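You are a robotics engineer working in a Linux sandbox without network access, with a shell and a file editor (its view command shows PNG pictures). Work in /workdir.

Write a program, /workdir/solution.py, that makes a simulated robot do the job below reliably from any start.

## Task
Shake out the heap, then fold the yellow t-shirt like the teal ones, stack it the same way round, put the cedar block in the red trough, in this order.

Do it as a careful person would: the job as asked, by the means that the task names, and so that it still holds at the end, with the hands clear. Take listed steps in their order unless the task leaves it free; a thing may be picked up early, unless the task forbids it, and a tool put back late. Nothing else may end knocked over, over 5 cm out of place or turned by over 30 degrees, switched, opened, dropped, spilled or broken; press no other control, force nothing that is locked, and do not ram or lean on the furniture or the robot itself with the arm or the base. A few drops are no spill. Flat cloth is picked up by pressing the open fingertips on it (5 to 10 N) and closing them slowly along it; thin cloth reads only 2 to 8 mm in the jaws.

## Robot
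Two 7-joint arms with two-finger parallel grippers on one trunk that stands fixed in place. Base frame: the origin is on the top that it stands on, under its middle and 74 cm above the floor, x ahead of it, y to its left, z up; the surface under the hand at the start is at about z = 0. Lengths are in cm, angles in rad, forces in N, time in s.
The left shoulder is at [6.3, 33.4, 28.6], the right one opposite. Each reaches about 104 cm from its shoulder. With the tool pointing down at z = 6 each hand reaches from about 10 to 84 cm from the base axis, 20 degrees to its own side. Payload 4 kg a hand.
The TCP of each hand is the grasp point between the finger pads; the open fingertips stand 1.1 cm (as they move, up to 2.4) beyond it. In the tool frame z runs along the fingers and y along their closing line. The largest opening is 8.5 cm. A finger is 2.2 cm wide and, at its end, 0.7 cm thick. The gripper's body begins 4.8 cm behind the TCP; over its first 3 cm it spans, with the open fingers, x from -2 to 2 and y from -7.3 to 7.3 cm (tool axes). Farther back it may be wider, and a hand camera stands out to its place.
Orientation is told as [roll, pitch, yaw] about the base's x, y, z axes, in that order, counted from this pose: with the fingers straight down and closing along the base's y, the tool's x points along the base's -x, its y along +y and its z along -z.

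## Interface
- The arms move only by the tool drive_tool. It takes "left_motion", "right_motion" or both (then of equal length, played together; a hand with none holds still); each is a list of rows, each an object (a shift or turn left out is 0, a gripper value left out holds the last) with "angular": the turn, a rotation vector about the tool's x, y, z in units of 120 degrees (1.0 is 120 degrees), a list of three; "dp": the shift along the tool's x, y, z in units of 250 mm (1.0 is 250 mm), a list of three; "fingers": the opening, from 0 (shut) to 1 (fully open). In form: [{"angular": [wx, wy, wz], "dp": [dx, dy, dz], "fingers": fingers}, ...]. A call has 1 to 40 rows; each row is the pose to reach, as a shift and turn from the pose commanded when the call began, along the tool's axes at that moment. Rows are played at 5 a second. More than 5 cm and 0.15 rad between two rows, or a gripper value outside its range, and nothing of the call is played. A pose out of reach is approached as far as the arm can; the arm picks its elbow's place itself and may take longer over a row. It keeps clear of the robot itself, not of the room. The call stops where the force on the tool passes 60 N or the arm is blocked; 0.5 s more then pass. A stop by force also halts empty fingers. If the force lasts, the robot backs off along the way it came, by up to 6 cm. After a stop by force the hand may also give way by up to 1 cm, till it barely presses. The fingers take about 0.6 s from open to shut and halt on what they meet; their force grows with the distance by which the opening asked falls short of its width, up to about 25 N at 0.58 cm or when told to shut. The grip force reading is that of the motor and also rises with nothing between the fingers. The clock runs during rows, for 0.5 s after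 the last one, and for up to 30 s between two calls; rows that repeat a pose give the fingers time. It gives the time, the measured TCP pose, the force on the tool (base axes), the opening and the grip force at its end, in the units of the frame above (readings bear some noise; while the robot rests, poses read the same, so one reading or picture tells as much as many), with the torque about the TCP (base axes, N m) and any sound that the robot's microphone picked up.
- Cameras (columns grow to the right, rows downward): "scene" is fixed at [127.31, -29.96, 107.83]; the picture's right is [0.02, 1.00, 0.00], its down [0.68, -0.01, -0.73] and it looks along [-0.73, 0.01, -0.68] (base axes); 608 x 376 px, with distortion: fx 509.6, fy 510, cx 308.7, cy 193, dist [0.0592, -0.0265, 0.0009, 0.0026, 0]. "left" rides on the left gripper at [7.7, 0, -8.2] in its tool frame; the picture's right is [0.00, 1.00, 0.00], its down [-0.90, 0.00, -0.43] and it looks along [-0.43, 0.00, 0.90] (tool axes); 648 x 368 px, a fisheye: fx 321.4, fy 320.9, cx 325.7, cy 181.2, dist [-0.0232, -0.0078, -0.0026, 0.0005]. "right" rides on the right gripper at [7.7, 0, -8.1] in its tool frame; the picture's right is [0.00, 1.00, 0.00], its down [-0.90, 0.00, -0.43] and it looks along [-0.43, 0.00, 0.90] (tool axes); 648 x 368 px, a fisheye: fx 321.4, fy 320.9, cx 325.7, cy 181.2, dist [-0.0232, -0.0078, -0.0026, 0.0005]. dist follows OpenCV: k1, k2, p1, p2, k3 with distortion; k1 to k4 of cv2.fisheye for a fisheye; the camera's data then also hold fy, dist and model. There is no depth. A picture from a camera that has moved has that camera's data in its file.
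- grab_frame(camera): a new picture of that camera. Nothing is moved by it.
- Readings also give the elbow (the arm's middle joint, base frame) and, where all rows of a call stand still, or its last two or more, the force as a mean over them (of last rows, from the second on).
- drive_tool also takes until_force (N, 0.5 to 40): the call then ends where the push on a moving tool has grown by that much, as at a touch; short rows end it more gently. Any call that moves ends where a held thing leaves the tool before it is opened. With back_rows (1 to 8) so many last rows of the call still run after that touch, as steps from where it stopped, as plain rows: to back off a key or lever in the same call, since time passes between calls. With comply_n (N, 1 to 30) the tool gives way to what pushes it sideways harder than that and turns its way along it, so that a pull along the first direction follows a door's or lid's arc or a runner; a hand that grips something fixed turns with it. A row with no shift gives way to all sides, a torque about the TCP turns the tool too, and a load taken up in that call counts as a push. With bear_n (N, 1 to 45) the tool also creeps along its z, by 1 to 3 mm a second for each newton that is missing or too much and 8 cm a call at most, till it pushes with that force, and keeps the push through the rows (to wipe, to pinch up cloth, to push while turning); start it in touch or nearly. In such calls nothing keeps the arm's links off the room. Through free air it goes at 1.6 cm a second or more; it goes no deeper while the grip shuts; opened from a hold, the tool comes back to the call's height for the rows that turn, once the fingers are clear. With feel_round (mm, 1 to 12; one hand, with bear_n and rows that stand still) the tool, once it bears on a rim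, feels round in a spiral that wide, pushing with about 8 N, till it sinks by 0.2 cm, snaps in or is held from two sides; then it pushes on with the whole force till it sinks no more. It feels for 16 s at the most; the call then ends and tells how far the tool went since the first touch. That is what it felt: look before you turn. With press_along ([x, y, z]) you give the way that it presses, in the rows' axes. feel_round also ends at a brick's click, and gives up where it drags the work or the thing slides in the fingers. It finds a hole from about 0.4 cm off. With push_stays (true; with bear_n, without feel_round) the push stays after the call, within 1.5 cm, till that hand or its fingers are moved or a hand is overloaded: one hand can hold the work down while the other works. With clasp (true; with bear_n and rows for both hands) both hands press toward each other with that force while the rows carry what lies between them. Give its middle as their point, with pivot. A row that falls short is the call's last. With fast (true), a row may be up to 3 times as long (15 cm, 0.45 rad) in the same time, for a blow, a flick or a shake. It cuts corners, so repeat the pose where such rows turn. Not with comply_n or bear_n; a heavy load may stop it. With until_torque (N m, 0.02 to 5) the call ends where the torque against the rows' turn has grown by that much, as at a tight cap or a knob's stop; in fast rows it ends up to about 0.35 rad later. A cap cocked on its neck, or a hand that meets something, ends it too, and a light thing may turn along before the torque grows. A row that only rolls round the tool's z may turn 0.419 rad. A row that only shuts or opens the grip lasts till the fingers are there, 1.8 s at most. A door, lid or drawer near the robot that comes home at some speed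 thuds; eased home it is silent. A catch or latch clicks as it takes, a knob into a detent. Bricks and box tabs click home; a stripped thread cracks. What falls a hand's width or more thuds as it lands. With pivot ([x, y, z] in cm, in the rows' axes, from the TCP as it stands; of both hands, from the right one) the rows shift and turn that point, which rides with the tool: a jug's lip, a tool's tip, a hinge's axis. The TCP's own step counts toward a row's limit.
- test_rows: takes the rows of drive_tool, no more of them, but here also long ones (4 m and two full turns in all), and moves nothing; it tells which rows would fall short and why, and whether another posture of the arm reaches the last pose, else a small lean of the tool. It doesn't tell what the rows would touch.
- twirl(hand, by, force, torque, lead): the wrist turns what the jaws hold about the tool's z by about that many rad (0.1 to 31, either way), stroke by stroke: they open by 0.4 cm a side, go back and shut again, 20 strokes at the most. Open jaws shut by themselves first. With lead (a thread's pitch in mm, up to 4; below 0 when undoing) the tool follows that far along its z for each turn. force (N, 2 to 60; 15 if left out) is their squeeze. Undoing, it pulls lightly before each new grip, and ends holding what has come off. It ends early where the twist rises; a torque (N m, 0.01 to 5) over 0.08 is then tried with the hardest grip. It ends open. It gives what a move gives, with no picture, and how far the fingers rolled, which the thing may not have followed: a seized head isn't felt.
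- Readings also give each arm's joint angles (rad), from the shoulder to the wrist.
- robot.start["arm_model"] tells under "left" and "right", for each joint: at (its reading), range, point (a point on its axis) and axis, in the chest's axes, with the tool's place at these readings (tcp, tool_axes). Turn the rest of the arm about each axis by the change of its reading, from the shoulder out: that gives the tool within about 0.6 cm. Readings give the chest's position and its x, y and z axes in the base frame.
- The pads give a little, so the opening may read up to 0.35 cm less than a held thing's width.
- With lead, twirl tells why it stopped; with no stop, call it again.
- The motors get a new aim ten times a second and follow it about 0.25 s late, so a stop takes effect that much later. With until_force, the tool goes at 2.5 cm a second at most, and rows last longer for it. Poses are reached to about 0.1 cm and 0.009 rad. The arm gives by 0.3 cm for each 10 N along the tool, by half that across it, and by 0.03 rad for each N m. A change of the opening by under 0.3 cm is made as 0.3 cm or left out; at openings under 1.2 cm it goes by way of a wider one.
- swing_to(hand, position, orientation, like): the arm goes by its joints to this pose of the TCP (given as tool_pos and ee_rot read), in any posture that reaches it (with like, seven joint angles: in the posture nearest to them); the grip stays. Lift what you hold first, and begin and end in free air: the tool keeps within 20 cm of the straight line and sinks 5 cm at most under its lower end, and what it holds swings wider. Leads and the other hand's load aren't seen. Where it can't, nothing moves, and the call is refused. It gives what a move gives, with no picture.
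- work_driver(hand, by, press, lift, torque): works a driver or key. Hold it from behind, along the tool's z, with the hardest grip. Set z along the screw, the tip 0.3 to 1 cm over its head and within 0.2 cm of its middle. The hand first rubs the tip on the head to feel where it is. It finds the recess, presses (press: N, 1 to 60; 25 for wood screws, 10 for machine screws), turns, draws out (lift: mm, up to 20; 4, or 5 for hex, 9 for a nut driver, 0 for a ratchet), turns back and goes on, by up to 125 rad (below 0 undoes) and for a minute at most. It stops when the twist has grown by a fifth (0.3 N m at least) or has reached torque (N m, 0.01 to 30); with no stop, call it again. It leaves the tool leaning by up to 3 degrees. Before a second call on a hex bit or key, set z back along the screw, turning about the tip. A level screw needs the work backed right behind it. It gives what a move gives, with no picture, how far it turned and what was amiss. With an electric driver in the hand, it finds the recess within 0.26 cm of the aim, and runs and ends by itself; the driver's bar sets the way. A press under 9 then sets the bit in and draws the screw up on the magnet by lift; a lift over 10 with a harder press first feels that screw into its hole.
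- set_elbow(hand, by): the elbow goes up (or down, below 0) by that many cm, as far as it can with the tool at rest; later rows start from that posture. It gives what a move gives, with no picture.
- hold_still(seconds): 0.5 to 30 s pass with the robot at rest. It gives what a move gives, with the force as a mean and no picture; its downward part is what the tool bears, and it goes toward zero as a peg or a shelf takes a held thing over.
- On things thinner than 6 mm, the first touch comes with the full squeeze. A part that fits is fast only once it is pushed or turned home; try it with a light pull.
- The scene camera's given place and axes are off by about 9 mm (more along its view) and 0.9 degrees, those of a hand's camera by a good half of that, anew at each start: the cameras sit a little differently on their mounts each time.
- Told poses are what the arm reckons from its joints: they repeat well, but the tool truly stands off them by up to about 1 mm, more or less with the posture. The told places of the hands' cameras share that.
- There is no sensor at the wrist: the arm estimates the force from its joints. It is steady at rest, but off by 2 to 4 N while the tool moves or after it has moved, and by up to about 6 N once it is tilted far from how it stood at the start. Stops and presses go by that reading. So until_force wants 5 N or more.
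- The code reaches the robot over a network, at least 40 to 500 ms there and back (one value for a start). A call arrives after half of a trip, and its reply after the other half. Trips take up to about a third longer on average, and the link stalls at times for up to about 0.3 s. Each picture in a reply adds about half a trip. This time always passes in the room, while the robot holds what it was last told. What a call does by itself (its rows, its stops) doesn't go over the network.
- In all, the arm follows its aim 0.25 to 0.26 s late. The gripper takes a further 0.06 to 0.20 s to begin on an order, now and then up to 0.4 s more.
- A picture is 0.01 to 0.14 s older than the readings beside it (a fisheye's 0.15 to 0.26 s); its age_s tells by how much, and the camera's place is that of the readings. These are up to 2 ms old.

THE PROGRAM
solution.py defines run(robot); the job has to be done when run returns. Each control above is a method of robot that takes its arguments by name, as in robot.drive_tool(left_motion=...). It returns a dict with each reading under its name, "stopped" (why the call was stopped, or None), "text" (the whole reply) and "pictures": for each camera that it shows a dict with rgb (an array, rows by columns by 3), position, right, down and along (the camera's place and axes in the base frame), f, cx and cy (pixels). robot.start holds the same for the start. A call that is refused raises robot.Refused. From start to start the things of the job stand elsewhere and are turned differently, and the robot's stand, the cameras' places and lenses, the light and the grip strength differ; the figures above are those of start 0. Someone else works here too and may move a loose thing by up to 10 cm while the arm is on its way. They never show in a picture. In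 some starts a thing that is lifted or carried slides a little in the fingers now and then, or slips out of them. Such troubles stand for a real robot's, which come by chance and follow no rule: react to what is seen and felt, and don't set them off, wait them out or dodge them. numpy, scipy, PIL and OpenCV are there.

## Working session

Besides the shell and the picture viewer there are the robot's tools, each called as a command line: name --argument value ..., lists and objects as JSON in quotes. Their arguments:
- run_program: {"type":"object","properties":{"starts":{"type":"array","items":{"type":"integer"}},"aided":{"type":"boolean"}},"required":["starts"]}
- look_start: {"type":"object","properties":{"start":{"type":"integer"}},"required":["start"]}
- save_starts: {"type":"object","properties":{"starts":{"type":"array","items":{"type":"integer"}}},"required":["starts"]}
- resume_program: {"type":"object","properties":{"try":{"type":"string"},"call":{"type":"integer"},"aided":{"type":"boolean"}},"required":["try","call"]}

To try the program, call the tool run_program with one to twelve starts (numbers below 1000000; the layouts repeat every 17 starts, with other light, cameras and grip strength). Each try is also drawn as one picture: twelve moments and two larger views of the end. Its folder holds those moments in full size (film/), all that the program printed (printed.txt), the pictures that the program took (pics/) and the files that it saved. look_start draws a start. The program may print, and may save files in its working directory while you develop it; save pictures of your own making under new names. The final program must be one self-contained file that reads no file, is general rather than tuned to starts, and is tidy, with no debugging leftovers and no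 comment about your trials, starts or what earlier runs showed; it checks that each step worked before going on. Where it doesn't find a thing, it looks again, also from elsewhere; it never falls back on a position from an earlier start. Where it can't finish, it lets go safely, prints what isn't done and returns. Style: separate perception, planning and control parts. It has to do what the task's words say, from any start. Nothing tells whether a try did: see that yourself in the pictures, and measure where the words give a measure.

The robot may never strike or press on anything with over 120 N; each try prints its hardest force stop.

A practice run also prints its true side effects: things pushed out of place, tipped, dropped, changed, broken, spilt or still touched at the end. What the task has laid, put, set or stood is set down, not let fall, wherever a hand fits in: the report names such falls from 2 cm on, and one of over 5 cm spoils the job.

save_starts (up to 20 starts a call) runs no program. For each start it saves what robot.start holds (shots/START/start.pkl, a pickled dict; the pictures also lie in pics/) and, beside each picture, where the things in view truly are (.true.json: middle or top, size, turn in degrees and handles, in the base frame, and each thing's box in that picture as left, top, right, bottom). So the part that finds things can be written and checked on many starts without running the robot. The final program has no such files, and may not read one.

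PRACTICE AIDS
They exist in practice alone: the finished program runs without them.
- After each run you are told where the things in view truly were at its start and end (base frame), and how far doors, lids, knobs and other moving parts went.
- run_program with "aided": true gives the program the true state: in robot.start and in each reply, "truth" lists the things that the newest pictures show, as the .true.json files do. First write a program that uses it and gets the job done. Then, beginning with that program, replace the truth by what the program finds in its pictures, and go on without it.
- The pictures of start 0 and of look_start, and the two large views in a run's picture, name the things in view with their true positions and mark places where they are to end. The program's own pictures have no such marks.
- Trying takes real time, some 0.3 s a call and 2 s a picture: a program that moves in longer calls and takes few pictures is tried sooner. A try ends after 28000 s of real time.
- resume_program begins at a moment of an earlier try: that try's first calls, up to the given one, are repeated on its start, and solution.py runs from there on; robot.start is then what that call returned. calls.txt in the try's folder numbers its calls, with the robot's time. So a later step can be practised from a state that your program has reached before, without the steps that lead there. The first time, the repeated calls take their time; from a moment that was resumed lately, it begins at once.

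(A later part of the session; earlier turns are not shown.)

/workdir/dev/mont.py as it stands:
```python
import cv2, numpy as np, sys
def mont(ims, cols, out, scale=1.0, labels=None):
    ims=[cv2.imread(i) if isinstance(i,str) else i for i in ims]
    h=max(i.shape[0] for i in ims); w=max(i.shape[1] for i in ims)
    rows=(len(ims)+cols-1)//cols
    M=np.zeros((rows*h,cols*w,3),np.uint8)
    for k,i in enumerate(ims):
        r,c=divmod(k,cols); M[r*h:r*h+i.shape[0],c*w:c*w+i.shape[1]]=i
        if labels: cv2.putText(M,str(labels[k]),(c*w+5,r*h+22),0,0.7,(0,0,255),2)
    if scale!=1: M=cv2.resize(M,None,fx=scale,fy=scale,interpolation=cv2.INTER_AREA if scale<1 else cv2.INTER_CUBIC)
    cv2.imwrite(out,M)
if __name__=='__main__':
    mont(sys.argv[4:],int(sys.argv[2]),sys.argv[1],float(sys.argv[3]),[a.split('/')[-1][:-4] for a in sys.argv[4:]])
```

View /workdir/dev/m0.png

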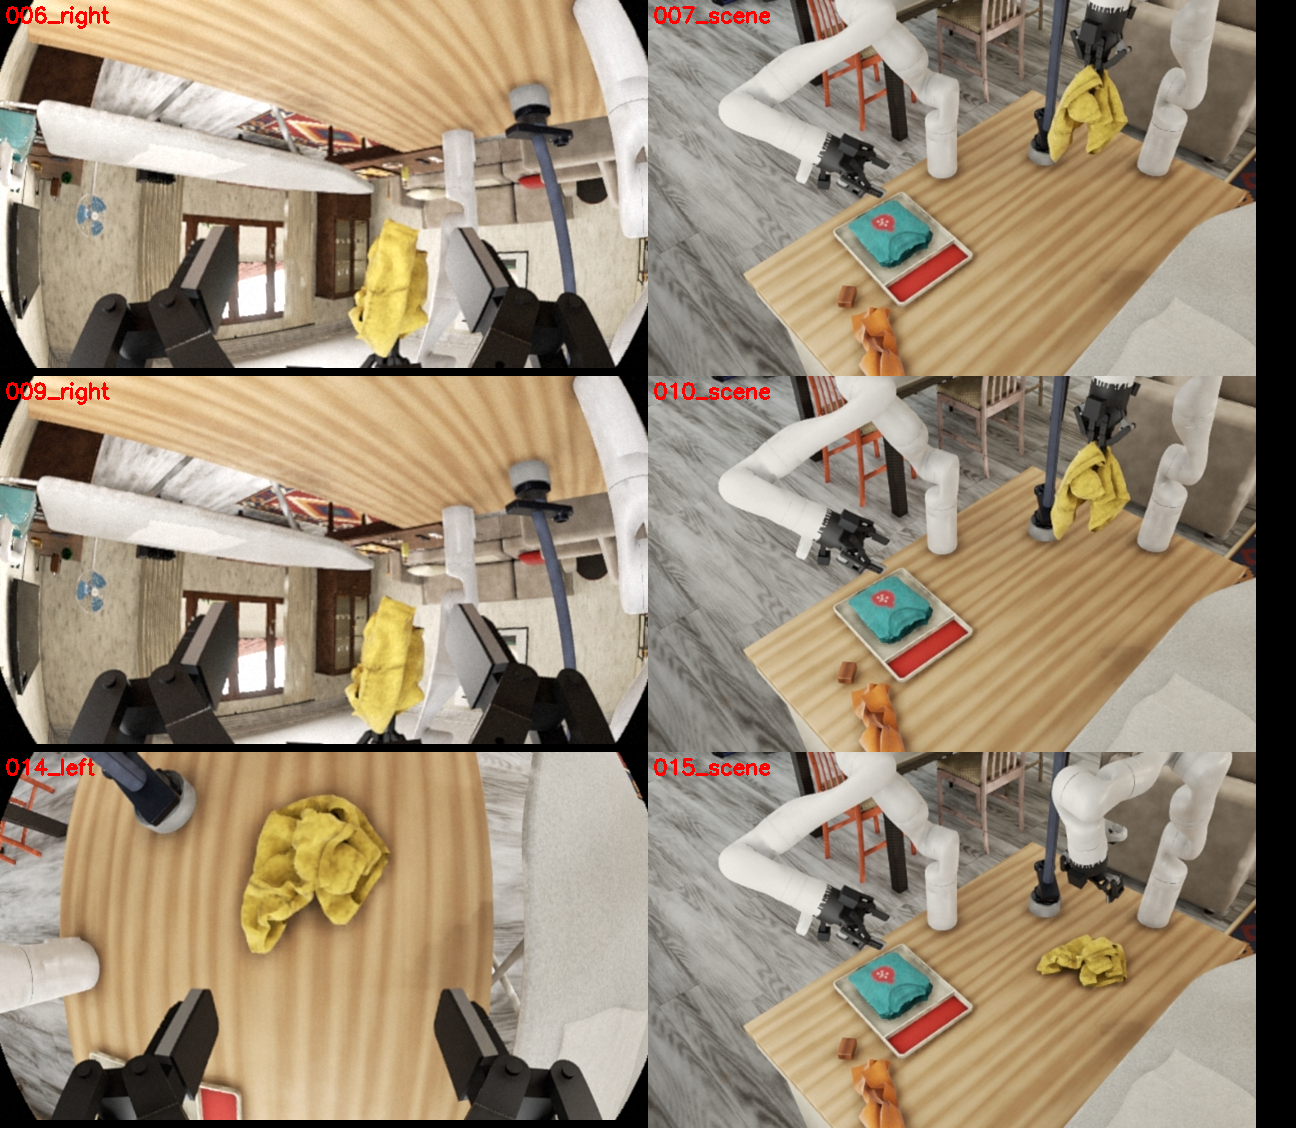

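```bash
cd /workdir; cat > dev/base1.py <<'E'
import time, pickle, os, builtins
import cv2
import numpy as np
from scipy.spatial.transform import Rotation as Rot
def print(*a):
    with open("log.txt","a") as f: builtins.print(*a,file=f)

DOWN = np.diag([-1.0, 1.0, -1.0])
HANDS = ("left", "right")
SH={"left":np.array([6.,33.]),"right":np.array([6.,-33.])}
U=np.array([1,-1])/2**.5; V=np.array([1,1])/2**.5
def uv(u,v): return u*U+v*V
def unit(a): return np.array([np.cos(np.radians(a)),np.sin(np.radians(a))])
def head(d): return np.degrees(np.arctan2(d[1],d[0]))
def norm(d): return np.asarray(d,float)/np.linalg.norm(d)
def pose(xy,z,yaw,lean=(0,0)): return np.array([xy[0],xy[1],z,yaw,lean[0],lean[1]],float)
def axes(P):
    return Rot.from_rotvec([P[5],-P[4],0],degrees=True).as_matrix() @ Rot.from_euler("z",P[3],degrees=True).as_matrix() @ DOWN
def tip(w): return 2.4-5.715*(1-np.sqrt(1-((w/2-.55)/5.715)**2))
def yaw_for(h,xy,close_dir,pref=None):
    mid=head(np.asarray(xy)-SH[h])+180 if pref is None else pref
    y=head(close_dir)+90
    return mid+(y-mid+90)%180-90

def project(cam,P):
    P=np.asarray(P,float); d=P-np.asarray(cam['position'])
    x=d@np.asarray(cam['right']); y=d@np.asarray(cam['down']); z=d@np.asarray(cam['along'])
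    k=np.asarray(cam['dist'])
    if cam['model']=='fisheye':
        r=np.hypot(x,y); th=np.arctan2(r,z); t2=th*th
        td=th*(1+t2*(k[0]+t2*(k[1]+t2*(k[2]+t2*k[3]))))
        s=td/np.maximum(r,1e-9); a=x*s; b=y*s; ok=th<1.25
    else:
        zz=np.maximum(z,1e-6); a=x/zz; b=y/zz; r2=a*a+b*b; ok=(z>0)&(r2<1.2)
        g=1+r2*(k[0]+r2*(k[1]+r2*k[4]))
        a,b=a*g+2*k[2]*a*b+k[3]*(r2+2*a*a), b*g+k[2]*(r2+2*b*b)+2*k[3]*a*b
    u=cam['f']*a+cam['cx']; v=cam['fy']*b+cam['cy']
    return np.where(ok,u,-1e3),np.where(ok,v,-1e3)
RES=.15
GU,GV=np.meshgrid(np.arange(-15,80,RES),np.arange(56,-28,-RES))
GXY=GU[...,None]*U+GV[...,None]*V
def ortho(cam,z=0.5):
    u,v=project(cam,np.dstack([GXY,np.full_like(GU,z)]))
    return cv2.remap(cam['rgb'],u.astype('f4'),v.astype('f4'),cv2.INTER_LINEAR)
def yellow(o):
    hsv=cv2.cvtColor(cv2.GaussianBlur(o,(0,0),1),cv2.COLOR_RGB2HSV_FULL).astype(float); H=hsv[...,0]*360/256
    m=((H>44)&(H<70)&(hsv[...,1]>110)&(hsv[...,2]>50)).astype('u1')
    m=cv2.morphologyEx(m,cv2.MORPH_OPEN,np.ones((3,3)))
    m=cv2.morphologyEx(m,cv2.MORPH_CLOSE,np.ones((7,7)))
    cs,_=cv2.findContours(m,cv2.RETR_EXTERNAL,cv2.CHAIN_APPROX_NONE)
    m[:]=0
    if cs: cv2.drawContours(m,[max(cs,key=cv2.contourArea)],0,1,-1)
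    return m>0

class Arms:
    def __init__(s, robot):
        s.robot = robot; s.last = robot.start; s.n = 0; s.t0=time.time()
        if "left_tool_pos" not in s.last: s.last=robot.hold_still(seconds=.5)
        s.at={}
        for h in HANDS:
            p,R=s.meas(h); z=R[:,2]; ang=np.degrees(np.arccos(np.clip(-z[2],-1,1)))
            lean=z[:2]/max(np.linalg.norm(z[:2]),1e-9)*ang
            Y=Rot.from_rotvec([lean[1],-lean[0],0],degrees=True).as_matrix().T@R@DOWN
            phi=head(p[:2]-SH[h])
            s.at[h]=pose(p,p[2],phi+(head(Y[:,0])-phi)%360,lean)
    def meas(s, h):
        return np.array(s.last[h+"_tool_pos"], float), Rot.from_euler("xyz", s.last[h+"_ee_rot"]).as_matrix() @ DOWN
    def rows(s, h, path):
        p0, R0 = s.meas(h); out = []
        for P, g in path:
            r = {"dp": (R0.T @ (P[:3]-p0)/25).tolist(), "angular": (Rot.from_matrix(R0.T @ axes(P)).as_rotvec()/np.radians(120)).tolist()}
            if g is not None: r["fingers"] = float(np.clip(g/8.5,0,1))
            out.append(r)
        return out
    def go(s, *legs, step=4.5, turn=7.5, **kw):
        if kw.get("fast"): step*=3; turn*=3
        hs = [h for h in HANDS if any(h in l or h[0]+"g" in l for l in legs)]
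        at = {h: np.r_[s.meas(h)[0],s.at[h][3:]] for h in hs}; paths = {h: [] for h in hs}
        for leg in legs:
            n = leg.get("n", 1); goal={}
            for h in hs:
                G=np.array(leg.get(h,at[h]),float); G=np.r_[G,at[h][len(G):]]; goal[h]=G; d=G-at[h]
                n=max(n,int(np.ceil(np.linalg.norm(d[:3])/leg.get("step",step))),int(np.ceil((abs(d[3])+np.linalg.norm(d[4:]))/turn)))
            for h in hs:
                paths[h]+=[(at[h]+(goal[h]-at[h])*k/n,leg.get(h[0]+"g")) for k in range(1,n+1)]
                at[h]=goal[h]
        n=len(paths[hs[0]])
        for i in range(0,n,40):
            s.last = s.robot.drive_tool(**{h+"_motion": s.rows(h, p[i:i+40]) for h, p in paths.items()}, **kw)
            if s.last["stopped"]: break
        s.at.update(at); s.log(hs,n)
        return s.last
    def log(s, hs, n=0):
        L=s.last
        print(f"t={L['time']:.1f} w={time.time()-s.t0:.0f} n{n}", *[f"{h[0]} p{L[h+'_tool_pos']} e{np.linalg.norm(s.at[h][:3]-L[h+'_tool_pos']):.1f}/{np.degrees(Rot.from_matrix(axes(s.at[h]).T@s.meas(h)[1]).magnitude()):.0f} f{L[h+'_ft_force']} o{L[h+'_opening']} g{L[h+'_gripper_force']}" for h in hs], L["stopped"] or "")
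    def shot(s, cam, tag=""):
        r = s.robot.grab_frame(camera=cam); s.n += 1
        pickle.dump({"cam": r["pictures"][cam], "truth": r.get("truth"), "last":{k:v for k,v in s.last.items() if k!='pictures'}}, open(f"s{s.n:02d}_{cam}_{tag}.pkl", "wb"))
        for t in r.get("truth") or []:
            if t["name"].startswith("yellow"): print("  TRUTH",s.n,tag, t["own_corners"],t["neck"],t["lies_open"],t["top_z"]); s.truth=t
        return r["pictures"][cam]
    def view_pose(s,h,xy,height=52):
        phi=head(np.asarray(xy)-SH[h]); P=pose((0,0),0,phi+180,18*unit(phi))
        P[:3]=np.r_[xy,height]-axes(P)@[7.7,0,-8.2]
        return P
    def pinch(s,targets,w=4.0,z=0.0,force=7):
        # targets: hand -> pose
        g=lambda v:{h[0]+"g":v for h in targets}
        at=lambda zz:{h:np.r_[P[:2],zz,P[3:]] for h,P in targets.items()}
        s.go({**at(z+10),**g(w)},fast=True)
        s.go(at(z+tip(w)+.6),step=3)
        s.go({**g(w),"n":3},*[g(v) for v in np.linspace(w,0,5)[1:]],bear_n=force)
E
cat > dev/e2.py <<'E'

def far_end(A,h,held,look,tag):
    m=yellow(ortho(A.shot(h,tag),1.0)); P=GXY[m]
    d=np.linalg.norm(P-held,axis=1); t=P[d.argmax()]
    near=P[np.linalg.norm(P-t,axis=1)<5].mean(0); inward=norm(near-t)
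    print("far",d.max(),t,inward)
    return t,inward
def shake(A,hs,n=2):
    legs=[]
    for i in range(n):
        legs+=[{h:A.at[h]+[0,0,-13,0,0,0] for h in hs},{h:A.at[h]+[0,0,-13,0,0,0] for h in hs},{h:A.at[h] for h in hs},{h:A.at[h] for h in hs}]
    A.go(*legs,fast=True)
def run(robot):
    A=Arms(robot)
    t=[t for t in robot.start["truth"] if t["name"].startswith("yellow")][0]
    c=np.array(t["centre"][:2])+[3,0]
    A.go({"left":pose((30,-10),30,60),"right":pose((50,-40),35,170)},{"left":pose(c,18,110),"lg":4},fast=True)
    A.go({"left":np.r_[c,5.5]},{"lg":0})
    A.go({"left":np.r_[c+[3,3],28]},{"left":pose(uv(34,30),44,130,20*U)})
    A.go({"left":pose(uv(38,33),32,135,10*U)},{"left":pose(uv(9,34),4,135),"right":A.view_pose("right",uv(42,33))})
    t,inw=far_end(A,"right",uv(9,34),None,"a")
    p=t+inw*1.5
    A.go({"lg":5},{"left":pose(uv(9,34),20,135),"lg":8.5})
    A.pinch({"right":pose(p,0,yaw_for("right",p,inw))})
    A.go({"right":np.r_[p-8*U,25]},{"right":pose(uv(16,32),58,A.at["right"][3],35*norm(uv(16,32)-SH["right"])),"left":pose((25,45),35,170)})
    shake(A,["right"])
    A.shot("scene","hang1")
    A.go({"right":pose(uv(62,34),4,A.at["right"][3])},{"left":A.view_pose("left",uv(24,33))})
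    t,inw=far_end(A,"left",uv(62,34),None,"b")
    p=t+inw*1.5
    A.pinch({"left":pose(p,0,yaw_for("left",p,inw))})
    D=np.linalg.norm(p-uv(62,34))
    A.go({"left":np.r_[uv(31-D/2,20),40],"right":np.r_[uv(31+D/2,20),40]})
    shake(A,HANDS)
    A.shot("scene","hang2")
    A.go({"left":np.r_[uv(31-D/2,12),33],"right":np.r_[uv(31+D/2,12),33]},{"left":np.r_[uv(31-D/2,39),4],"right":np.r_[uv(31+D/2,39),4]})
    A.go({"lg":5,"rg":5},{"left":np.r_[uv(31-D/2,39),20],"right":np.r_[uv(31+D/2,39),20],"lg":8.5,"rg":8.5})
    A.go({"right":A.view_pose("right",uv(31,25)),"left":pose((25,45),35,170)},fast=True)
    A.shot("right","c")
E
cat > dev/o.py <<'E'
# ortho montage of saved shots:  o.py out cols scale files...
import sys,pickle; sys.path.insert(0,'/workdir/dev')
from base1 import *; from mont import mont
ims=[];ls=[]
def px(p): return (int((np.dot(p[:2],U)+15)/RES),int((56-np.dot(p[:2],V))/RES))
for f in sys.argv[3:]:
    d=pickle.load(open(f,'rb')); c=d['cam']
    if c['model']!='fisheye' or 'raw' in f: o=c['rgb'].copy()
    else:
        o=ortho(c)
        for u in range(-10,80,10):
            for v in range(-20,56,10): cv2.circle(o,px(uv(u,v)),2 if u*v==0 else 1,(0,0,255),-1)
        for t in d['truth'] or []:
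            if t['name'].startswith('yellow'):
                for k,p in zip('hHSsn',t['own_corners']+[t['neck']]):
                    cv2.circle(o,px(np.array(p)),2,(255,0,255),-1); cv2.putText(o,k,px(np.array(p)),0,.5,(255,0,255),1)
    ims.append(o[...,::-1]); ls.append(f.split('/')[-2][:12]+' '+f.split('/')[-1][:-4])
mont(ims,int(sys.argv[1]),'/workdir/dev/m0.png',float(sys.argv[2]),ls)
E
cat dev/base1.py dev/e2.py > solution.py
```

```text
(no output)
```

run_program --starts '[0,1,10]' --aided true

```text
start 0: the program ran to its end; ended at 68 s after 24 calls; force stops 0; side effects: none; picture: runs/004_start0/film.png
truly, at the start (base frame, cm): yellow t-shirt middle [9.9, -18.3, 3.0], its own corners (two of the hem, then the upper outer ends) [[12.6, -13.1, 0.2], [17.9, -17.0, 0.2], [15.9, -23.7, 0.2], [6.3, -18.2, 0.1]], the middle of its top edge [13.7, -21.8, 3.8], 21% lying open; cedar block middle [54.4, -55.9, 1.2], turned 173.0 degrees; red trough top [46.8, -35.9, 0.4], turned -50.0 degrees; folded teal t-shirt middle [34.6, -46.7, 3.4], turned -49.0 degrees; folded teal t-shirt middle [34.6, -46.0, 1.4], turned -51.0 degrees; drawer tray middle [37.6, -43.7, 0.9], turned -50.0 degrees; orange napkin middle [69.7, -45.9, 1.8], its own corners [[69.0, -43.9, 0.1], [78.8, -40.4, 0.1], [62.8, -51.3, 4.0], [59.1, -54.5, 0.1]], 22% lying open
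truly, at the end (base frame, cm): yellow t-shirt middle [41.6, 1.3, 1.2], its own corners (two of the hem, then the upper outer ends) [[50.4, -16.4, 0.2], [52.6, -13.2, 0.8], [30.7, 3.2, 0.6], [35.1, 3.6, 0.1]], the middle of its top edge [38.4, 19.7, 0.4], 61% lying open; cedar block middle [54.4, -55.9, 1.2], turned 173.0 degrees; red trough top [46.8, -35.9, 0.4], turned -50.0 degrees

start 1: the program crashed; ended at 31 s after 11 calls; force stops 0; side effects: toddler tee is still touched; picture: runs/004_start1/film.png
truly, at the start (base frame, cm): yellow t-shirt middle [11.1, -18.0, 3.5], its own corners (two of the hem, then the upper outer ends) [[15.8, -10.2, 1.5], [9.0, -15.2, 0.2], [1.0, -17.8, 0.1], [20.2, -21.5, 0.4]], the middle of its top edge [7.9, -26.9, 0.4], 22% lying open; cedar block middle [55.5, -59.1, 1.2], turned 116.0 degrees; red trough top [44.3, -35.5, 0.4], turned -42.0 degrees; folded teal t-shirt middle [33.6, -48.0, 3.4], turned -41.0 degrees; folded teal t-shirt middle [33.6, -47.1, 1.4], turned -43.0 degrees; drawer tray middle [36.2, -44.5, 0.9], turned -42.0 degrees; orange napkin middle [69.7, -45.9, 1.8], its own corners [[69.0, -43.9, 0.1], [78.8, -40.4, 0.1], [62.8, -51.3, 4.0], [59.1, -54.5, 0.1]], 22% lying open
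truly, at the end (base frame, cm): yellow t-shirt middle [35.3, 12.8, 2.1], its own corners (two of the hem, then the upper outer ends) [[39.2, 13.0, 0.2], [34.9, 4.6, 0.1], [42.3, 4.1, 0.8], [41.7, 13.0, 0.1]], the middle of its top edge [45.0, 14.7, 0.7], 23% lying open; cedar block middle [55.5, -59.1, 1.2], turned 116.0 degrees; red trough top [44.3, -35.5, 0.4], turned -42.0 degrees; ironing board middle [74.3, 24.7, -30.1], turned 135.0 degrees; creased napkin middle [81.8, 16.8, 14.0], its own corners [[101.6, 16.4, 14.0], [83.7, 35.4, 14.0], [64.0, 17.6, 14.2], [81.8, -1.3, 14.0]], 100% lying open
Traceback (most recent call last):
  File "solution.py", line 138, in run
    shake(A,["right"])
    ~~~~~^^^^^^^^^^^^^
  File "solution.py", line 124, in shake
    A.go(*legs,fast=True)
    ~~~~^^^^^^^^^^^^^^^^^
  File "solution.py", line 89, in go
    s.last = s.robot.drive_tool(**{h+"_motion": s.rows(h, p[i:i+40]) for h, p in paths.items()}, **kw)
             ~~~~~~~~~~~~~~~~~~^^^^^^^^^^^^^^^^^^^^^^^^^^^^^^^^^^^^^^^^^^^^^^^^^^^^^^^^^^^^^^^^^^^^^^^
Refused: row 1 steps farther than a row can; nothing moved

start 10: the program crashed; ended at 20 s after 11 calls; force stops 0; side effects: none; picture: runs/004_start10/film.png
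truly, at the start (base frame, cm): yellow t-shirt middle [11.1, -18.0, 3.5], its own corners (two of the hem, then the upper outer ends) [[15.8, -10.2, 1.5], [9.0, -15.2, 0.2], [1.0, -17.8, 0.1], [20.2, -21.5, 0.4]], the middle of its top edge [7.9, -26.9, 0.4], 22% lying open; cedar block middle [53.1, -55.7, 1.2], turned 109.0 degrees; red trough top [44.4, -38.7, 0.4], turned -49.0 degrees; folded teal t-shirt middle [32.3, -49.8, 3.4], turned -47.0 degrees; folded teal t-shirt middle [32.4, -49.1, 1.4], turned -50.0 degrees; drawer tray middle [35.3, -46.7, 0.9], turned -49.0 degrees; orange napkin middle [69.7, -45.9, 1.8], its own corners [[69.0, -43.9, 0.1], [78.8, -40.4, 0.1], [62.8, -51.3, 4.0], [59.1, -54.5, 0.1]], 22% lying open
truly, at the end (base frame, cm): yellow t-shirt middle [33.9, 12.5, 2.1], its own corners (two of the hem, then the upper outer ends) [[38.4, 13.6, 0.2], [33.6, 5.4, 0.2], [42.9, 2.1, 0.9], [41.4, 10.5, 0.1]], the middle of its top edge [42.8, 11.9, 1.1], 25% lying open; cedar block middle [53.1, -55.7, 1.2], turned 109.0 degrees; red trough top [44.4, -38.7, 0.4], turned -49.0 degrees; ironing board middle [74.3, 24.7, -30.1], turned 135.0 degrees; creased napkin middle [81.8, 16.8, 14.0], its own corners [[101.6, 16.4, 14.0], [83.7, 35.4, 14.0], [64.0, 17.6, 14.2], [81.8, -1.3, 14.0]], 100% lying open
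Traceback (most recent call last):
  File "solution.py", line 138, in run
    shake(A,["right"])
    ~~~~~^^^^^^^^^^^^^
  File "solution.py", line 124, in shake
    A.go(*legs,fast=True)
    ~~~~^^^^^^^^^^^^^^^^^
  File "solution.py", line 89, in go
    s.last = s.robot.drive_tool(**{h+"_motion": s.rows(h, p[i:i+40]) for h, p in paths.items()}, **kw)
             ~~~~~~~~~~~~~~~~~~^^^^^^^^^^^^^^^^^^^^^^^^^^^^^^^^^^^^^^^^^^^^^^^^^^^^^^^^^^^^^^^^^^^^^^^
Refused: row 1 steps farther than a row can; nothing moved
```

```bash
cd /workdir; ls runs; for d in $(ls -d runs/* | tail -3); do stat -c '%w %y' $d/log.txt; done; cat runs/004*/log.txt; python3 dev/o.py 5 .6 runs/00[456]*/s*.pkl
```

```text
002_start0
003_start0
004_start0
004_start1
004_start10
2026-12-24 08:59:10.350657792 +0000 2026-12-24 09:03:33.364835930 +0000
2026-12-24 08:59:13.566657648 +0000 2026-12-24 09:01:14.602652212 +0000
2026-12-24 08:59:14.788000441 +0000 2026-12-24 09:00:14.424076686 +0000
t=3.8 w=3 n11 l p[12.99, -18.3, 17.94] e0.1/0 f[-1.9, 1.0, 0.2] o4.03 g0.0 r p[50.03, -39.98, 34.92] e0.1/0 f[-0.8, -0.6, 1.9] o8.51 g0.0 
t=10.4 w=35 n4 l p[12.75, -18.33, 5.57] e0.2/1 f[-0.5, 1.1, 1.4] o0.35 g4.6 
t=13.8 w=49 n14 l p[45.15, -2.7, 44.08] e0.2/0 f[-2.9, 2.1, -0.4] o0.35 g4.6 
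t=16.8 w=61 n12 l p[30.36, 17.7, 3.91] e0.1/0 f[-1.8, 0.1, 1.5] o0.35 g5.1 r p[48.85, -8.76, 41.9] e0.1/0 f[-0.5, -1.3, 0.8] o8.51 g0.1 
  TRUTH 1 a [[42.8, -3.0, 1.0], [37.8, 2.5, 2.0], [41.5, 10.2, 1.1], [49.7, 2.8, 3.3]] [34.3, 16.7, 1.4] 0.27 6.6
far 28.694642357067327 [44.37095052 -7.38926586] [-0.04904367  0.99879664]
t=18.7 w=71 n5 l p[30.54, 17.65, 19.97] e0.1/0 f[-2.2, 2.5, 1.5] o8.51 g0.1 
t=20.1 w=73 n3 r p[44.35, -5.88, 10.06] e0.1/0 f[-0.3, -1.2, 2.8] o4.03 g0.1 
t=21.3 w=76 n3 r p[44.34, -5.72, 3.15] e0.4/0 f[-3.3, -1.7, 10.6] o4.13 g1.2 
t=24.8 w=93 n7 r p[44.34, -5.85, 2.94] e0.2/0 f[0.0, -0.4, 8.0] o0.26 g20.6 
t=29.4 w=110 n14 l p[25.15, 44.91, 35.03] e0.2/0 f[-1.5, -0.1, -1.5] o8.51 g0.1 r p[34.18, 11.3, 57.78] e0.3/1 f[-1.5, -0.9, -0.1] o0.19 g19.5 
t=33.1 w=122 n8 r p[34.0, 11.33, 58.0] e0.1/0 f[-2.5, -1.2, 0.4] o0.19 g19.7 
  TRUTH 2 hang1 [[33.7, 9.9, 41.1], [31.3, 9.7, 45.6], [34.5, 9.7, 25.0], [35.5, 20.4, 23.7]] [30.3, 15.7, 24.1] 0.16 56.3
t=39.5 w=149 n25 l p[36.64, 9.46, 41.84] e0.2/1 f[-2.4, 0.4, -1.7] o8.51 g0.0 r p[67.89, -19.64, 3.97] e0.2/0 f[-0.1, -1.8, 3.0] o0.19 g20.4 
  TRUTH 3 b [[60.8, -15.4, 0.2], [60.3, -13.6, 0.7], [49.6, -4.2, 0.1], [52.0, 5.7, 0.1]] [42.9, 1.9, 2.3] 0.42 5.4
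far 34.193932210261934 [38.96158364 -1.55563492] [ 0.73582161 -0.67717543]
t=42.8 w=164 n6 l p[40.04, -2.57, 10.04] e0.0/0 f[-0.3, 0.6, -0.5] o4.03 g0.1 
t=44.0 w=168 n3 l p[40.03, -2.61, 2.82] e0.1/0 f[-2.1, 1.6, 2.8] o4.03 g0.2 
t=51.7 w=204 n7 l p[40.13, -2.64, 2.71] e0.2/1 f[-3.2, -1.4, 7.1] o0.35 g6.1 
t=55.1 w=218 n10 l p[24.42, 3.6, 39.71] e0.4/0 f[-1.3, -0.9, 0.5] o0.32 g6.6 r p[47.59, -19.31, 39.97] e0.1/0 f[-0.4, -1.3, 1.1] o0.19 g19.9 
t=58.1 w=230 n8 l p[24.53, 3.86, 40.02] e0.1/0 f[0.0, -0.1, 0.4] o0.32 g6.1 r p[47.66, -19.32, 40.04] e0.1/0 f[-1.0, 2.0, 0.0] o0.19 g19.3 
  TRUTH 4 hang2 [[45.3, -19.2, 21.4], [44.9, -19.9, 26.1], [25.0, -1.6, 23.0], [32.9, 2.0, 15.9]] [25.5, 5.9, 37.7] 0.23 39.6
t=62.0 w=254 n12 l p[37.87, 17.18, 3.92] e0.1/0 f[-0.7, -0.2, 1.0] o0.32 g6.6 r p[61.15, -5.99, 4.03] e0.1/0 f[-2.0, 1.1, 1.4] o0.19 g19.7 
t=64.8 w=262 n5 l p[37.91, 17.29, 20.02] e0.1/0 f[-1.8, 1.1, -0.6] o8.51 g0.0 r p[61.06, -5.82, 19.94] e0.1/0 f[-1.1, -1.5, 2.3] o8.48 g0.1 
t=67.4 w=264 n6 l p[25.04, 44.92, 35.14] e0.2/0 f[-1.4, -0.1, 0.5] o8.51 g0.0 r p[35.95, -7.52, 41.8] e0.2/0 f[-2.0, -0.4, 1.4] o8.48 g0.0 
  TRUTH 5 c [[50.4, -16.4, 0.2], [52.6, -13.2, 0.8], [30.7, 3.2, 0.6], [35.1, 3.6, 0.1]] [38.4, 19.7, 0.4] 0.61 4.4
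t=4.6 w=3 n11 l p[14.14, -17.95, 18.07] e0.1/0 f[-0.8, 0.2, 1.4] o4.0 g0.1 r p[49.97, -40.02, 34.98] e0.0/0 f[-1.3, -1.0, 0.0] o8.53 g0.0 
t=8.6 w=23 n4 l p[14.07, -18.05, 5.38] e0.1/0 f[-1.8, -0.2, 2.4] o0.5 g28.9 
t=12.1 w=41 n14 l p[45.26, -2.76, 44.03] e0.1/0 f[-1.4, 1.3, 1.5] o0.5 g28.2 
t=15.4 w=56 n12 l p[30.63, 17.69, 3.97] e0.2/0 f[0.0, -0.8, 3.2] o0.47 g28.8 r p[48.94, -8.7, 41.95] e0.2/0 f[-0.7, -2.8, -0.9] o8.53 g0.0 
  TRUTH 1 a [[38.8, 13.0, 0.2], [34.8, 5.1, 0.2], [45.0, 5.5, 1.1], [41.2, 13.0, 0.1]] [44.3, 14.6, 0.9] 0.23 7.3
far 15.913280617144993 [41.18897    5.9750523] [-0.9537019   0.30075352]
t=17.7 w=70 n5 l p[30.4, 17.61, 19.93] e0.1/0 f[-1.1, -0.5, -0.1] o8.5 g0.0 
t=19.0 w=72 n3 r p[39.76, 6.32, 9.99] e0.1/1 f[0.2, -1.2, 0.6] o3.96 g0.0 
t=20.7 w=75 n3 r p[39.69, 6.45, 2.85] e0.1/0 f[0.0, -1.1, 1.2] o3.96 g0.3 
t=28.6 w=114 n7 r p[39.68, 6.6, 2.8] e0.2/0 f[-2.5, -1.9, 6.8] o0.36 g11.1 
t=30.5 w=124 n14 l p[30.42, 17.6, 19.93] e31.7/35 f[-1.3, 0.3, 0.7] o8.5 g0.0 r p[39.24, 6.94, 4.2] e54.2/35 f[0.3, -1.5, -1.2] o0.36 g11.5 
t=3.8 w=2 n11 l p[14.16, -18.03, 17.91] e0.1/0 f[0.4, 0.9, 0.7] o3.96 g0.1 r p[49.99, -40.01, 34.97] e0.0/0 f[1.2, -0.8, -0.3] o8.53 g0.0 
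t=7.0 w=16 n4 l p[14.02, -17.94, 5.63] e0.2/0 f[-1.6, -0.4, 0.8] o0.48 g28.2 
t=10.5 w=32 n14 l p[45.32, -2.81, 43.84] e0.2/0 f[0.1, 0.7, 0.3] o0.48 g28.0 
t=13.7 w=46 n12 l p[30.3, 17.54, 4.09] e0.2/1 f[-0.2, -1.6, 4.1] o0.48 g27.5 r p[48.86, -8.69, 41.83] e0.0/0 f[-0.3, -0.5, -0.7] o8.53 g0.1 
  TRUTH 1 a [[38.4, 13.6, 0.2], [33.6, 5.4, 0.2], [42.8, 2.4, 1.0], [41.4, 10.5, 0.1]] [42.8, 12.0, 1.5] 0.24 5.8
far 12.631013419358077 [42.67389424 14.67246571] [-0.62416515  0.78129243]
t=15.7 w=57 n5 l p[30.53, 17.68, 19.9] e0.2/0 f[-0.5, -0.1, 0.6] o8.48 g0.1 
t=17.2 w=59 n4 r p[42.61, 13.74, 12.64] e3.5/2 f[-0.3, -0.6, -2.7] o4.0 g0.0 
t=18.1 w=60 n4 r p[42.44, 14.12, 10.52] e7.9/0 f[-0.1, -1.2, -1.3] o3.96 g0.1 
t=19.0 w=61 n7 r p[42.47, 14.06, 10.33] e0.2/0 f[0.6, 0.3, -1.0] o3.96 g0.1 
t=19.9 w=62 n12 l p[30.53, 17.6, 19.91] e31.8/35 f[0.2, 0.0, 0.1] o8.48 g0.0 r p[42.45, 14.18, 10.44] e48.4/35 f[0.8, -0.4, 0.0] o3.96 g0.0 
```

View /workdir/dev/m0.png

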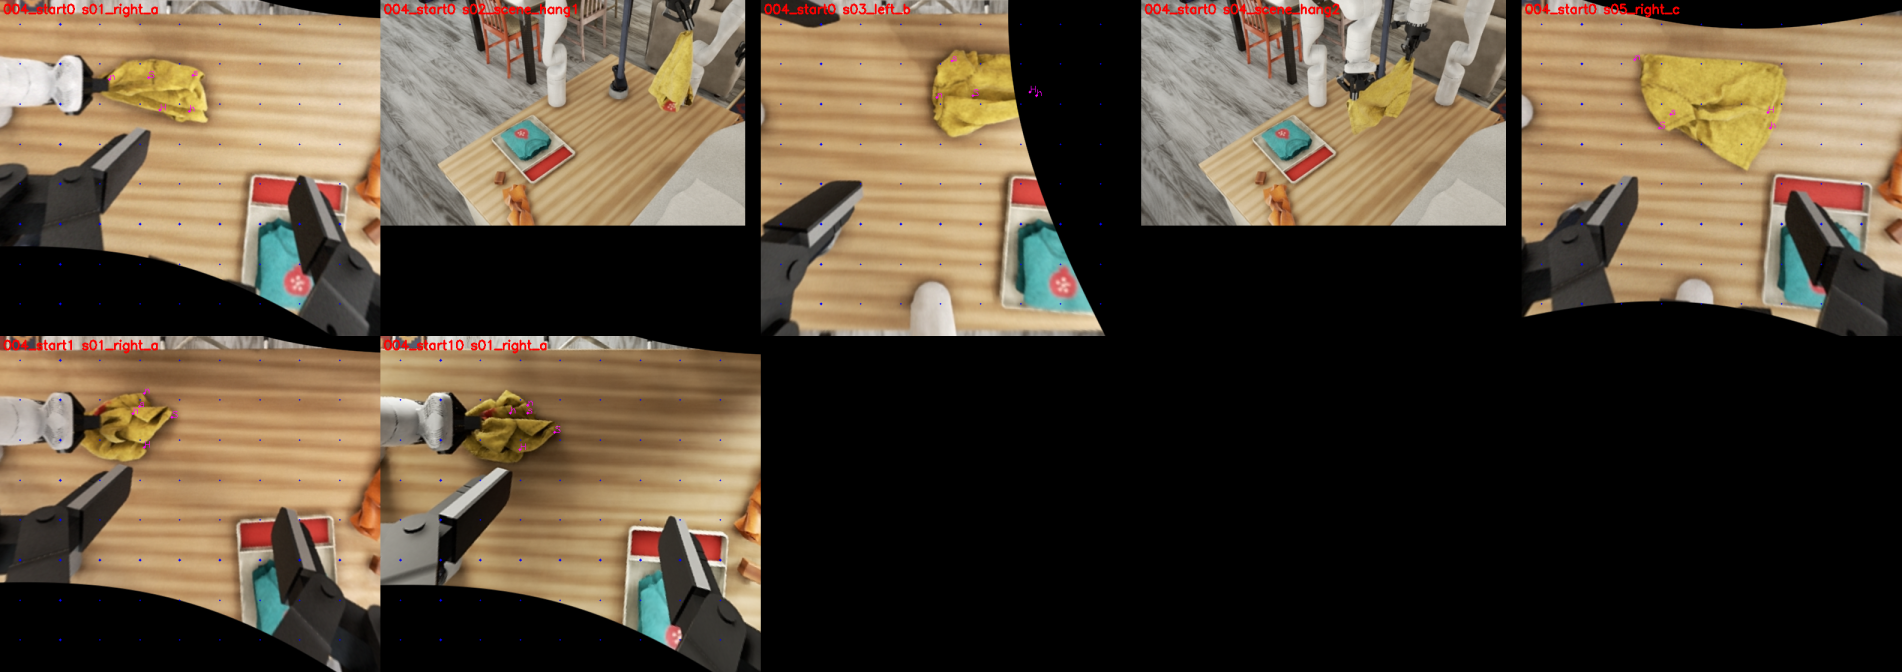

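```bash
cd /workdir; python3 -c "
import pickle,cv2,sys; sys.path.insert(0,'dev')
from mont import mont
a=pickle.load(open('runs/004_start0/s05_right_c.pkl','rb'))['cam']['rgb'][20:260,170:490,::-1]
b=pickle.load(open('runs/004_start0/s01_right_a.pkl','rb'))['cam']['rgb'][20:260,100:420,::-1]
mont([a,b],2,'dev/m0.png',2.6)
"; grep -v "^$" runs/004_start10/calls.txt | tail -4
```

```text
7 17.2 s drive_tool
8 18.1 s drive_tool
9 19.0 s drive_tool
10 19.9 s drive_tool
```

View /workdir/dev/m0.png

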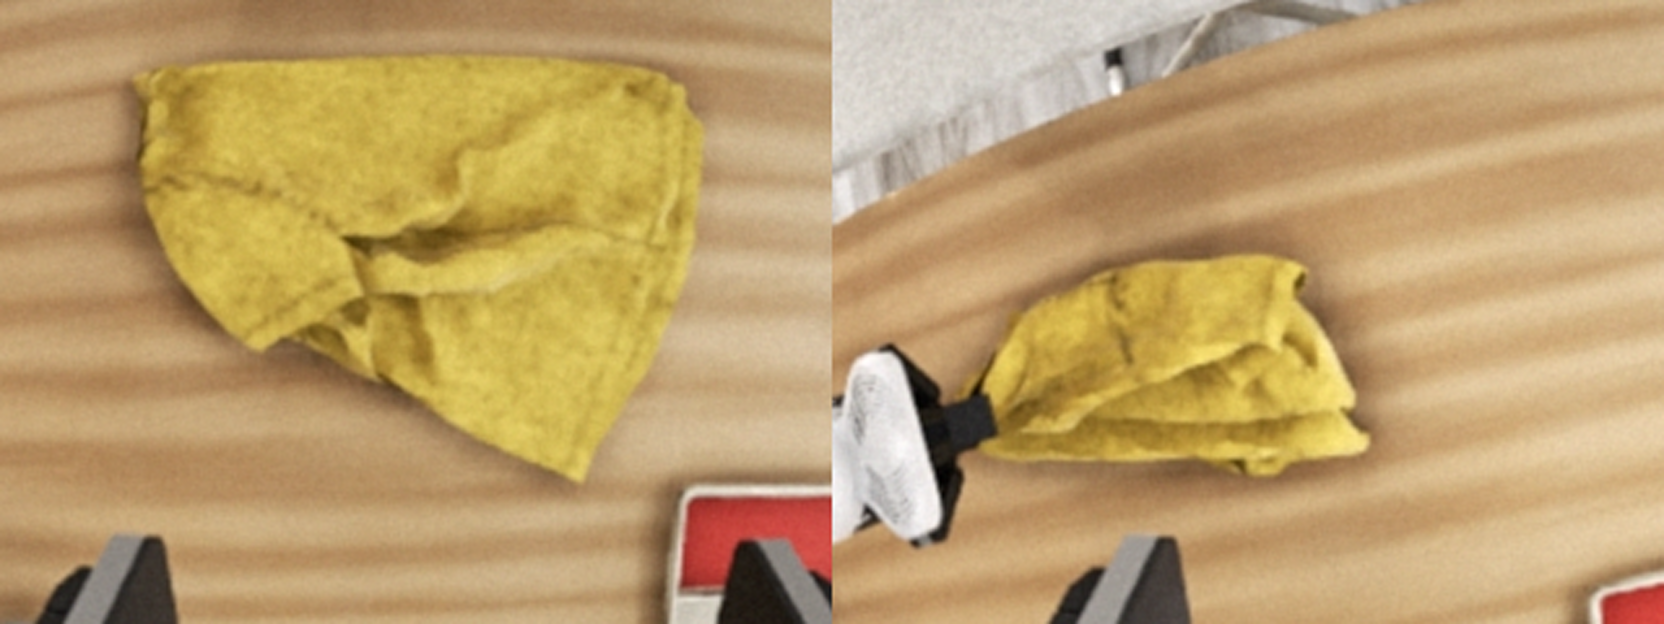

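```bash
cd /workdir; python3 - <<'E'
s=open('dev/base1.py').read()
s=s.replace('''        at = {h: np.r_[s.meas(h)[0],s.at[h][3:]] for h in hs};''','''        at = {h: s.now(h,s.at[h][3]) for h in hs};''')
a=s.index("        s.at={}"); b=s.index("    def meas")
s=s[:a]+'''        s.at={h:s.now(h,head(s.meas(h)[0][:2]-SH[h])+180) for h in HANDS}
    def now(s,h,yaw):
        p,R=s.meas(h); z=R[:,2]; ang=np.degrees(np.arccos(np.clip(-z[2],-1,1)))
        lean=z[:2]/max(np.linalg.norm(z[:2]),1e-9)*ang
        Y=Rot.from_rotvec([lean[1],-lean[0],0],degrees=True).as_matrix().T@R@DOWN
        return pose(p,p[2],yaw+(head(Y[:,0])-yaw+180)%360-180,lean)
'''+s[b:]
s=s.replace('''        n=len(paths[hs[0]])
''','''        n=len(paths[hs[0]])
        if kw.pop("test",0):
            r=s.robot.test_rows(**{h+"_motion": s.rows(h, p[:40]) for h, p in paths.items()})
            ok="every row is in reach" in r["text"]
            if not ok: print("  test:",r["text"][:260])
            return ok
''')
s=s.replace('''L["stopped"] or "")''','''L["stopped"] or "", [l[:250] for l in L["text"].split("\\n") if not l.startswith(("time","left_","right_","chest","left joints","right joints"))] or "")''')
a=s.index("    def pinch")
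s=s[:a]+'''    def pinch(s,targets,w=4.0,z=0.0,force=7):
        g=lambda v:{h[0]+"g":v for h in targets}
        at=lambda zz:{h:np.r_[P[:2],zz,P[3:]] for h,P in targets.items()}
        s.go({**at(z+11),**g(w)},fast=True)
        s.go(at(z+tip(w)+2),at(z+tip(w)+.7),step=3.5)
        now={h:s.now(h,s.at[h][3]) for h in targets}
        s.go({**g(w),"n":2},*[{**g(v),**{h:now[h]+[0,0,0,.6*(i%2*2-1),0,0] for h in targets}} for i,v in enumerate([*np.linspace(w,0,6)[1:],0,0])],bear_n=force)
    def release(s,hs,w=4.5,up=14):
        s.go({h[0]+"g":w for h in hs},{h:s.at[h]+[0,0,up,0,0,0] for h in hs})
PARK={"left":pose((30,42),32,170),"right":pose((48,-40),32,170)}
def look(A,tag):
    P=pose((0,0),0,225,18*V); P[:3]=np.r_[uv(28,27),56]-axes(P)@[7.7,0,-8.2]
    up={h:np.r_[A.at[h][:2],max(A.at[h][2],28)] for h in HANDS}
    A.go(up,{"left":PARK["left"],"right":P,"rg":8.5},fast=True)
    return A.shot("right",tag)
def shake(A,hs,d,n=2):
    legs=[]; d=np.r_[d,0,0,0]
    for i in range(n):
        legs+=[{h:A.at[h]+d for h in hs}]*2+[{h:A.at[h]-d for h in hs}]*2
    A.go(*legs,{h:A.at[h] for h in hs},fast=True)
def hang_one(A,p,inw,w=4.0,z=0):
    h="left" if (p@U<p@V+4 and np.linalg.norm(p-SH["left"])>27) or np.linalg.norm(p-SH["right"])<27 else "right"
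    o="right" if h=="left" else "left"
    P=pose(p,22,yaw_for(h,p,inw))
    A.go({o:PARK[o]},{h:P,h[0]+"g":w},fast=True)
    A.pinch({h:P},w)
    swing_lay(A,h)
def swing_lay(A,h):
    sg=1 if h=="right" else -1
    top=uv(31-sg*12,28); yaw=head(top-SH[h])+180
    A.go({h:np.r_[.7*A.at[h][:2]+.3*top,28]},{h:pose(top,56,yaw,30*norm(top-SH[h]))})
    shake(A,[h],np.r_[3*U,4])
    A.shot("scene","hang1")
    A.go({h:pose(uv(31-sg*18,28),44,yaw,20*norm(top-SH[h]))},{h:pose(uv(31+sg*23,28),4,yaw)})
    A.release([h])
def hang_two(A,pts,dirs,w=4.0,span=None,maxspan=56):
    for order in sorted([(0,1),(1,0)],key=lambda o:pts[o[1]][1]-pts[o[0]][1]):
        sep=head(pts[order[0]]-pts[order[1]]); sep=(sep+90)%360-90
        T={h:pose(pts[i],20,yaw_for(h,pts[i],dirs[i],.5*(head(pts[i]-SH[h])+180)+.5*(head(uv(26,25)-SH[h])+180+sep-135))) for h,i in zip(HANDS,order)}
        if A.go(T,{h:np.r_[P[:2],3] for h,P in T.items()},fast=True,test=1): break
    else: return False
    A.go({**T,"lg":w,"rg":w},fast=True)
    A.pinch(T,w)
    D=np.linalg.norm(pts[0]-pts[1]); mid=(pts[0]+pts[1])/2
    def both(c,z,D,ang=135):
        return {h:pose(c+sg*D/2*unit(ang),z,T[h][3]+ang-sep,max(0,z-30)*1.2*norm(c-SH[h])) for h,sg in zip(HANDS,(1,-1))}
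    c=uv(27,20)
    A.go(*[both(mid+(c-mid)*t,12+31*t,D,sep+(135-sep)*t) for t in np.linspace(0,1,5)])
    if span is None:
        A.go(both(c,43,maxspan),until_force=5,step=1)
        D=np.linalg.norm(A.meas("left")[0]-A.meas("right")[0]); print("stretched",D); D-=2
    else: D=span
    A.go(both(c,43,D))
    shake(A,HANDS,np.r_[4*V,3])
    A.shot("scene","hang2")
    A.go(both(uv(27,8),37,D),both(uv(27,36),6,D),both(uv(27,41),3.2,D))
    A.release(HANDS)
    return True
def inward_at(P,t,r=5):
    return norm(P[np.linalg.norm(P-t,axis=1)<r].mean(0)-t)
'''
open('dev/base1.py','w').write(s)
E
cat > dev/e3.py <<'E'

def run(robot):
    try: run_(robot)
    except Exception:
        import traceback; print(traceback.format_exc())
def run_(robot):
    A=Arms(robot); k=int(os.getcwd().split("start")[-1])
    t=[t for t in robot.start["truth"] if t["name"].startswith("yellow")][0]
    c=np.array(t["centre"][:2])+[1+k%3*2,0]
    A.go({"left":pose((30,-10),30,60),"right":PARK["right"]},{"left":pose(c,18,110),"lg":4},fast=True)
    A.go({"left":np.r_[c,7-k%3*1.5]},{"lg":0})
    swing_lay(A,"left")
    stage=0
    for it in range(6):
        m=yellow(ortho(look(A,f"it{it}"),.7)); P=GXY[m]
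        if it==5 or stage==2: break
        C=np.array(A.truth["own_corners"])[:,:2]; N=np.array(A.truth["neck"][:2])
        if stage==1:
            up=norm(N-C[:2].mean(0)); side=np.array([up[1],-up[0]]); pts=[]
            for sg in (1,-1):
                Q=P[abs((P-N)@side-sg*12)<.5]; pts.append(Q[(Q@up).argmax()]-1.5*up)
            print("SHOULDERS"); hang_two(A,pts,[up,up],span=24); stage=2
        elif np.linalg.norm(C[2]-C[3])>25:
            print("SLEEVES")
            d=[inward_at(P,c) for c in C[2:]]
            stage=hang_two(A,[c+1.5*e for c,e in zip(C[2:],d)],d)
        else:
            cover=[(np.linalg.norm(P-c,axis=1)<5).sum() for c in C[2:]]
            c=C[2+int(np.argmin(cover))]; d=inward_at(P,c); print("ONE",cover)
            hang_one(A,c+1.2*d,d)
E
cat dev/base1.py dev/e3.py > solution.py
```

```text
(no output)
```

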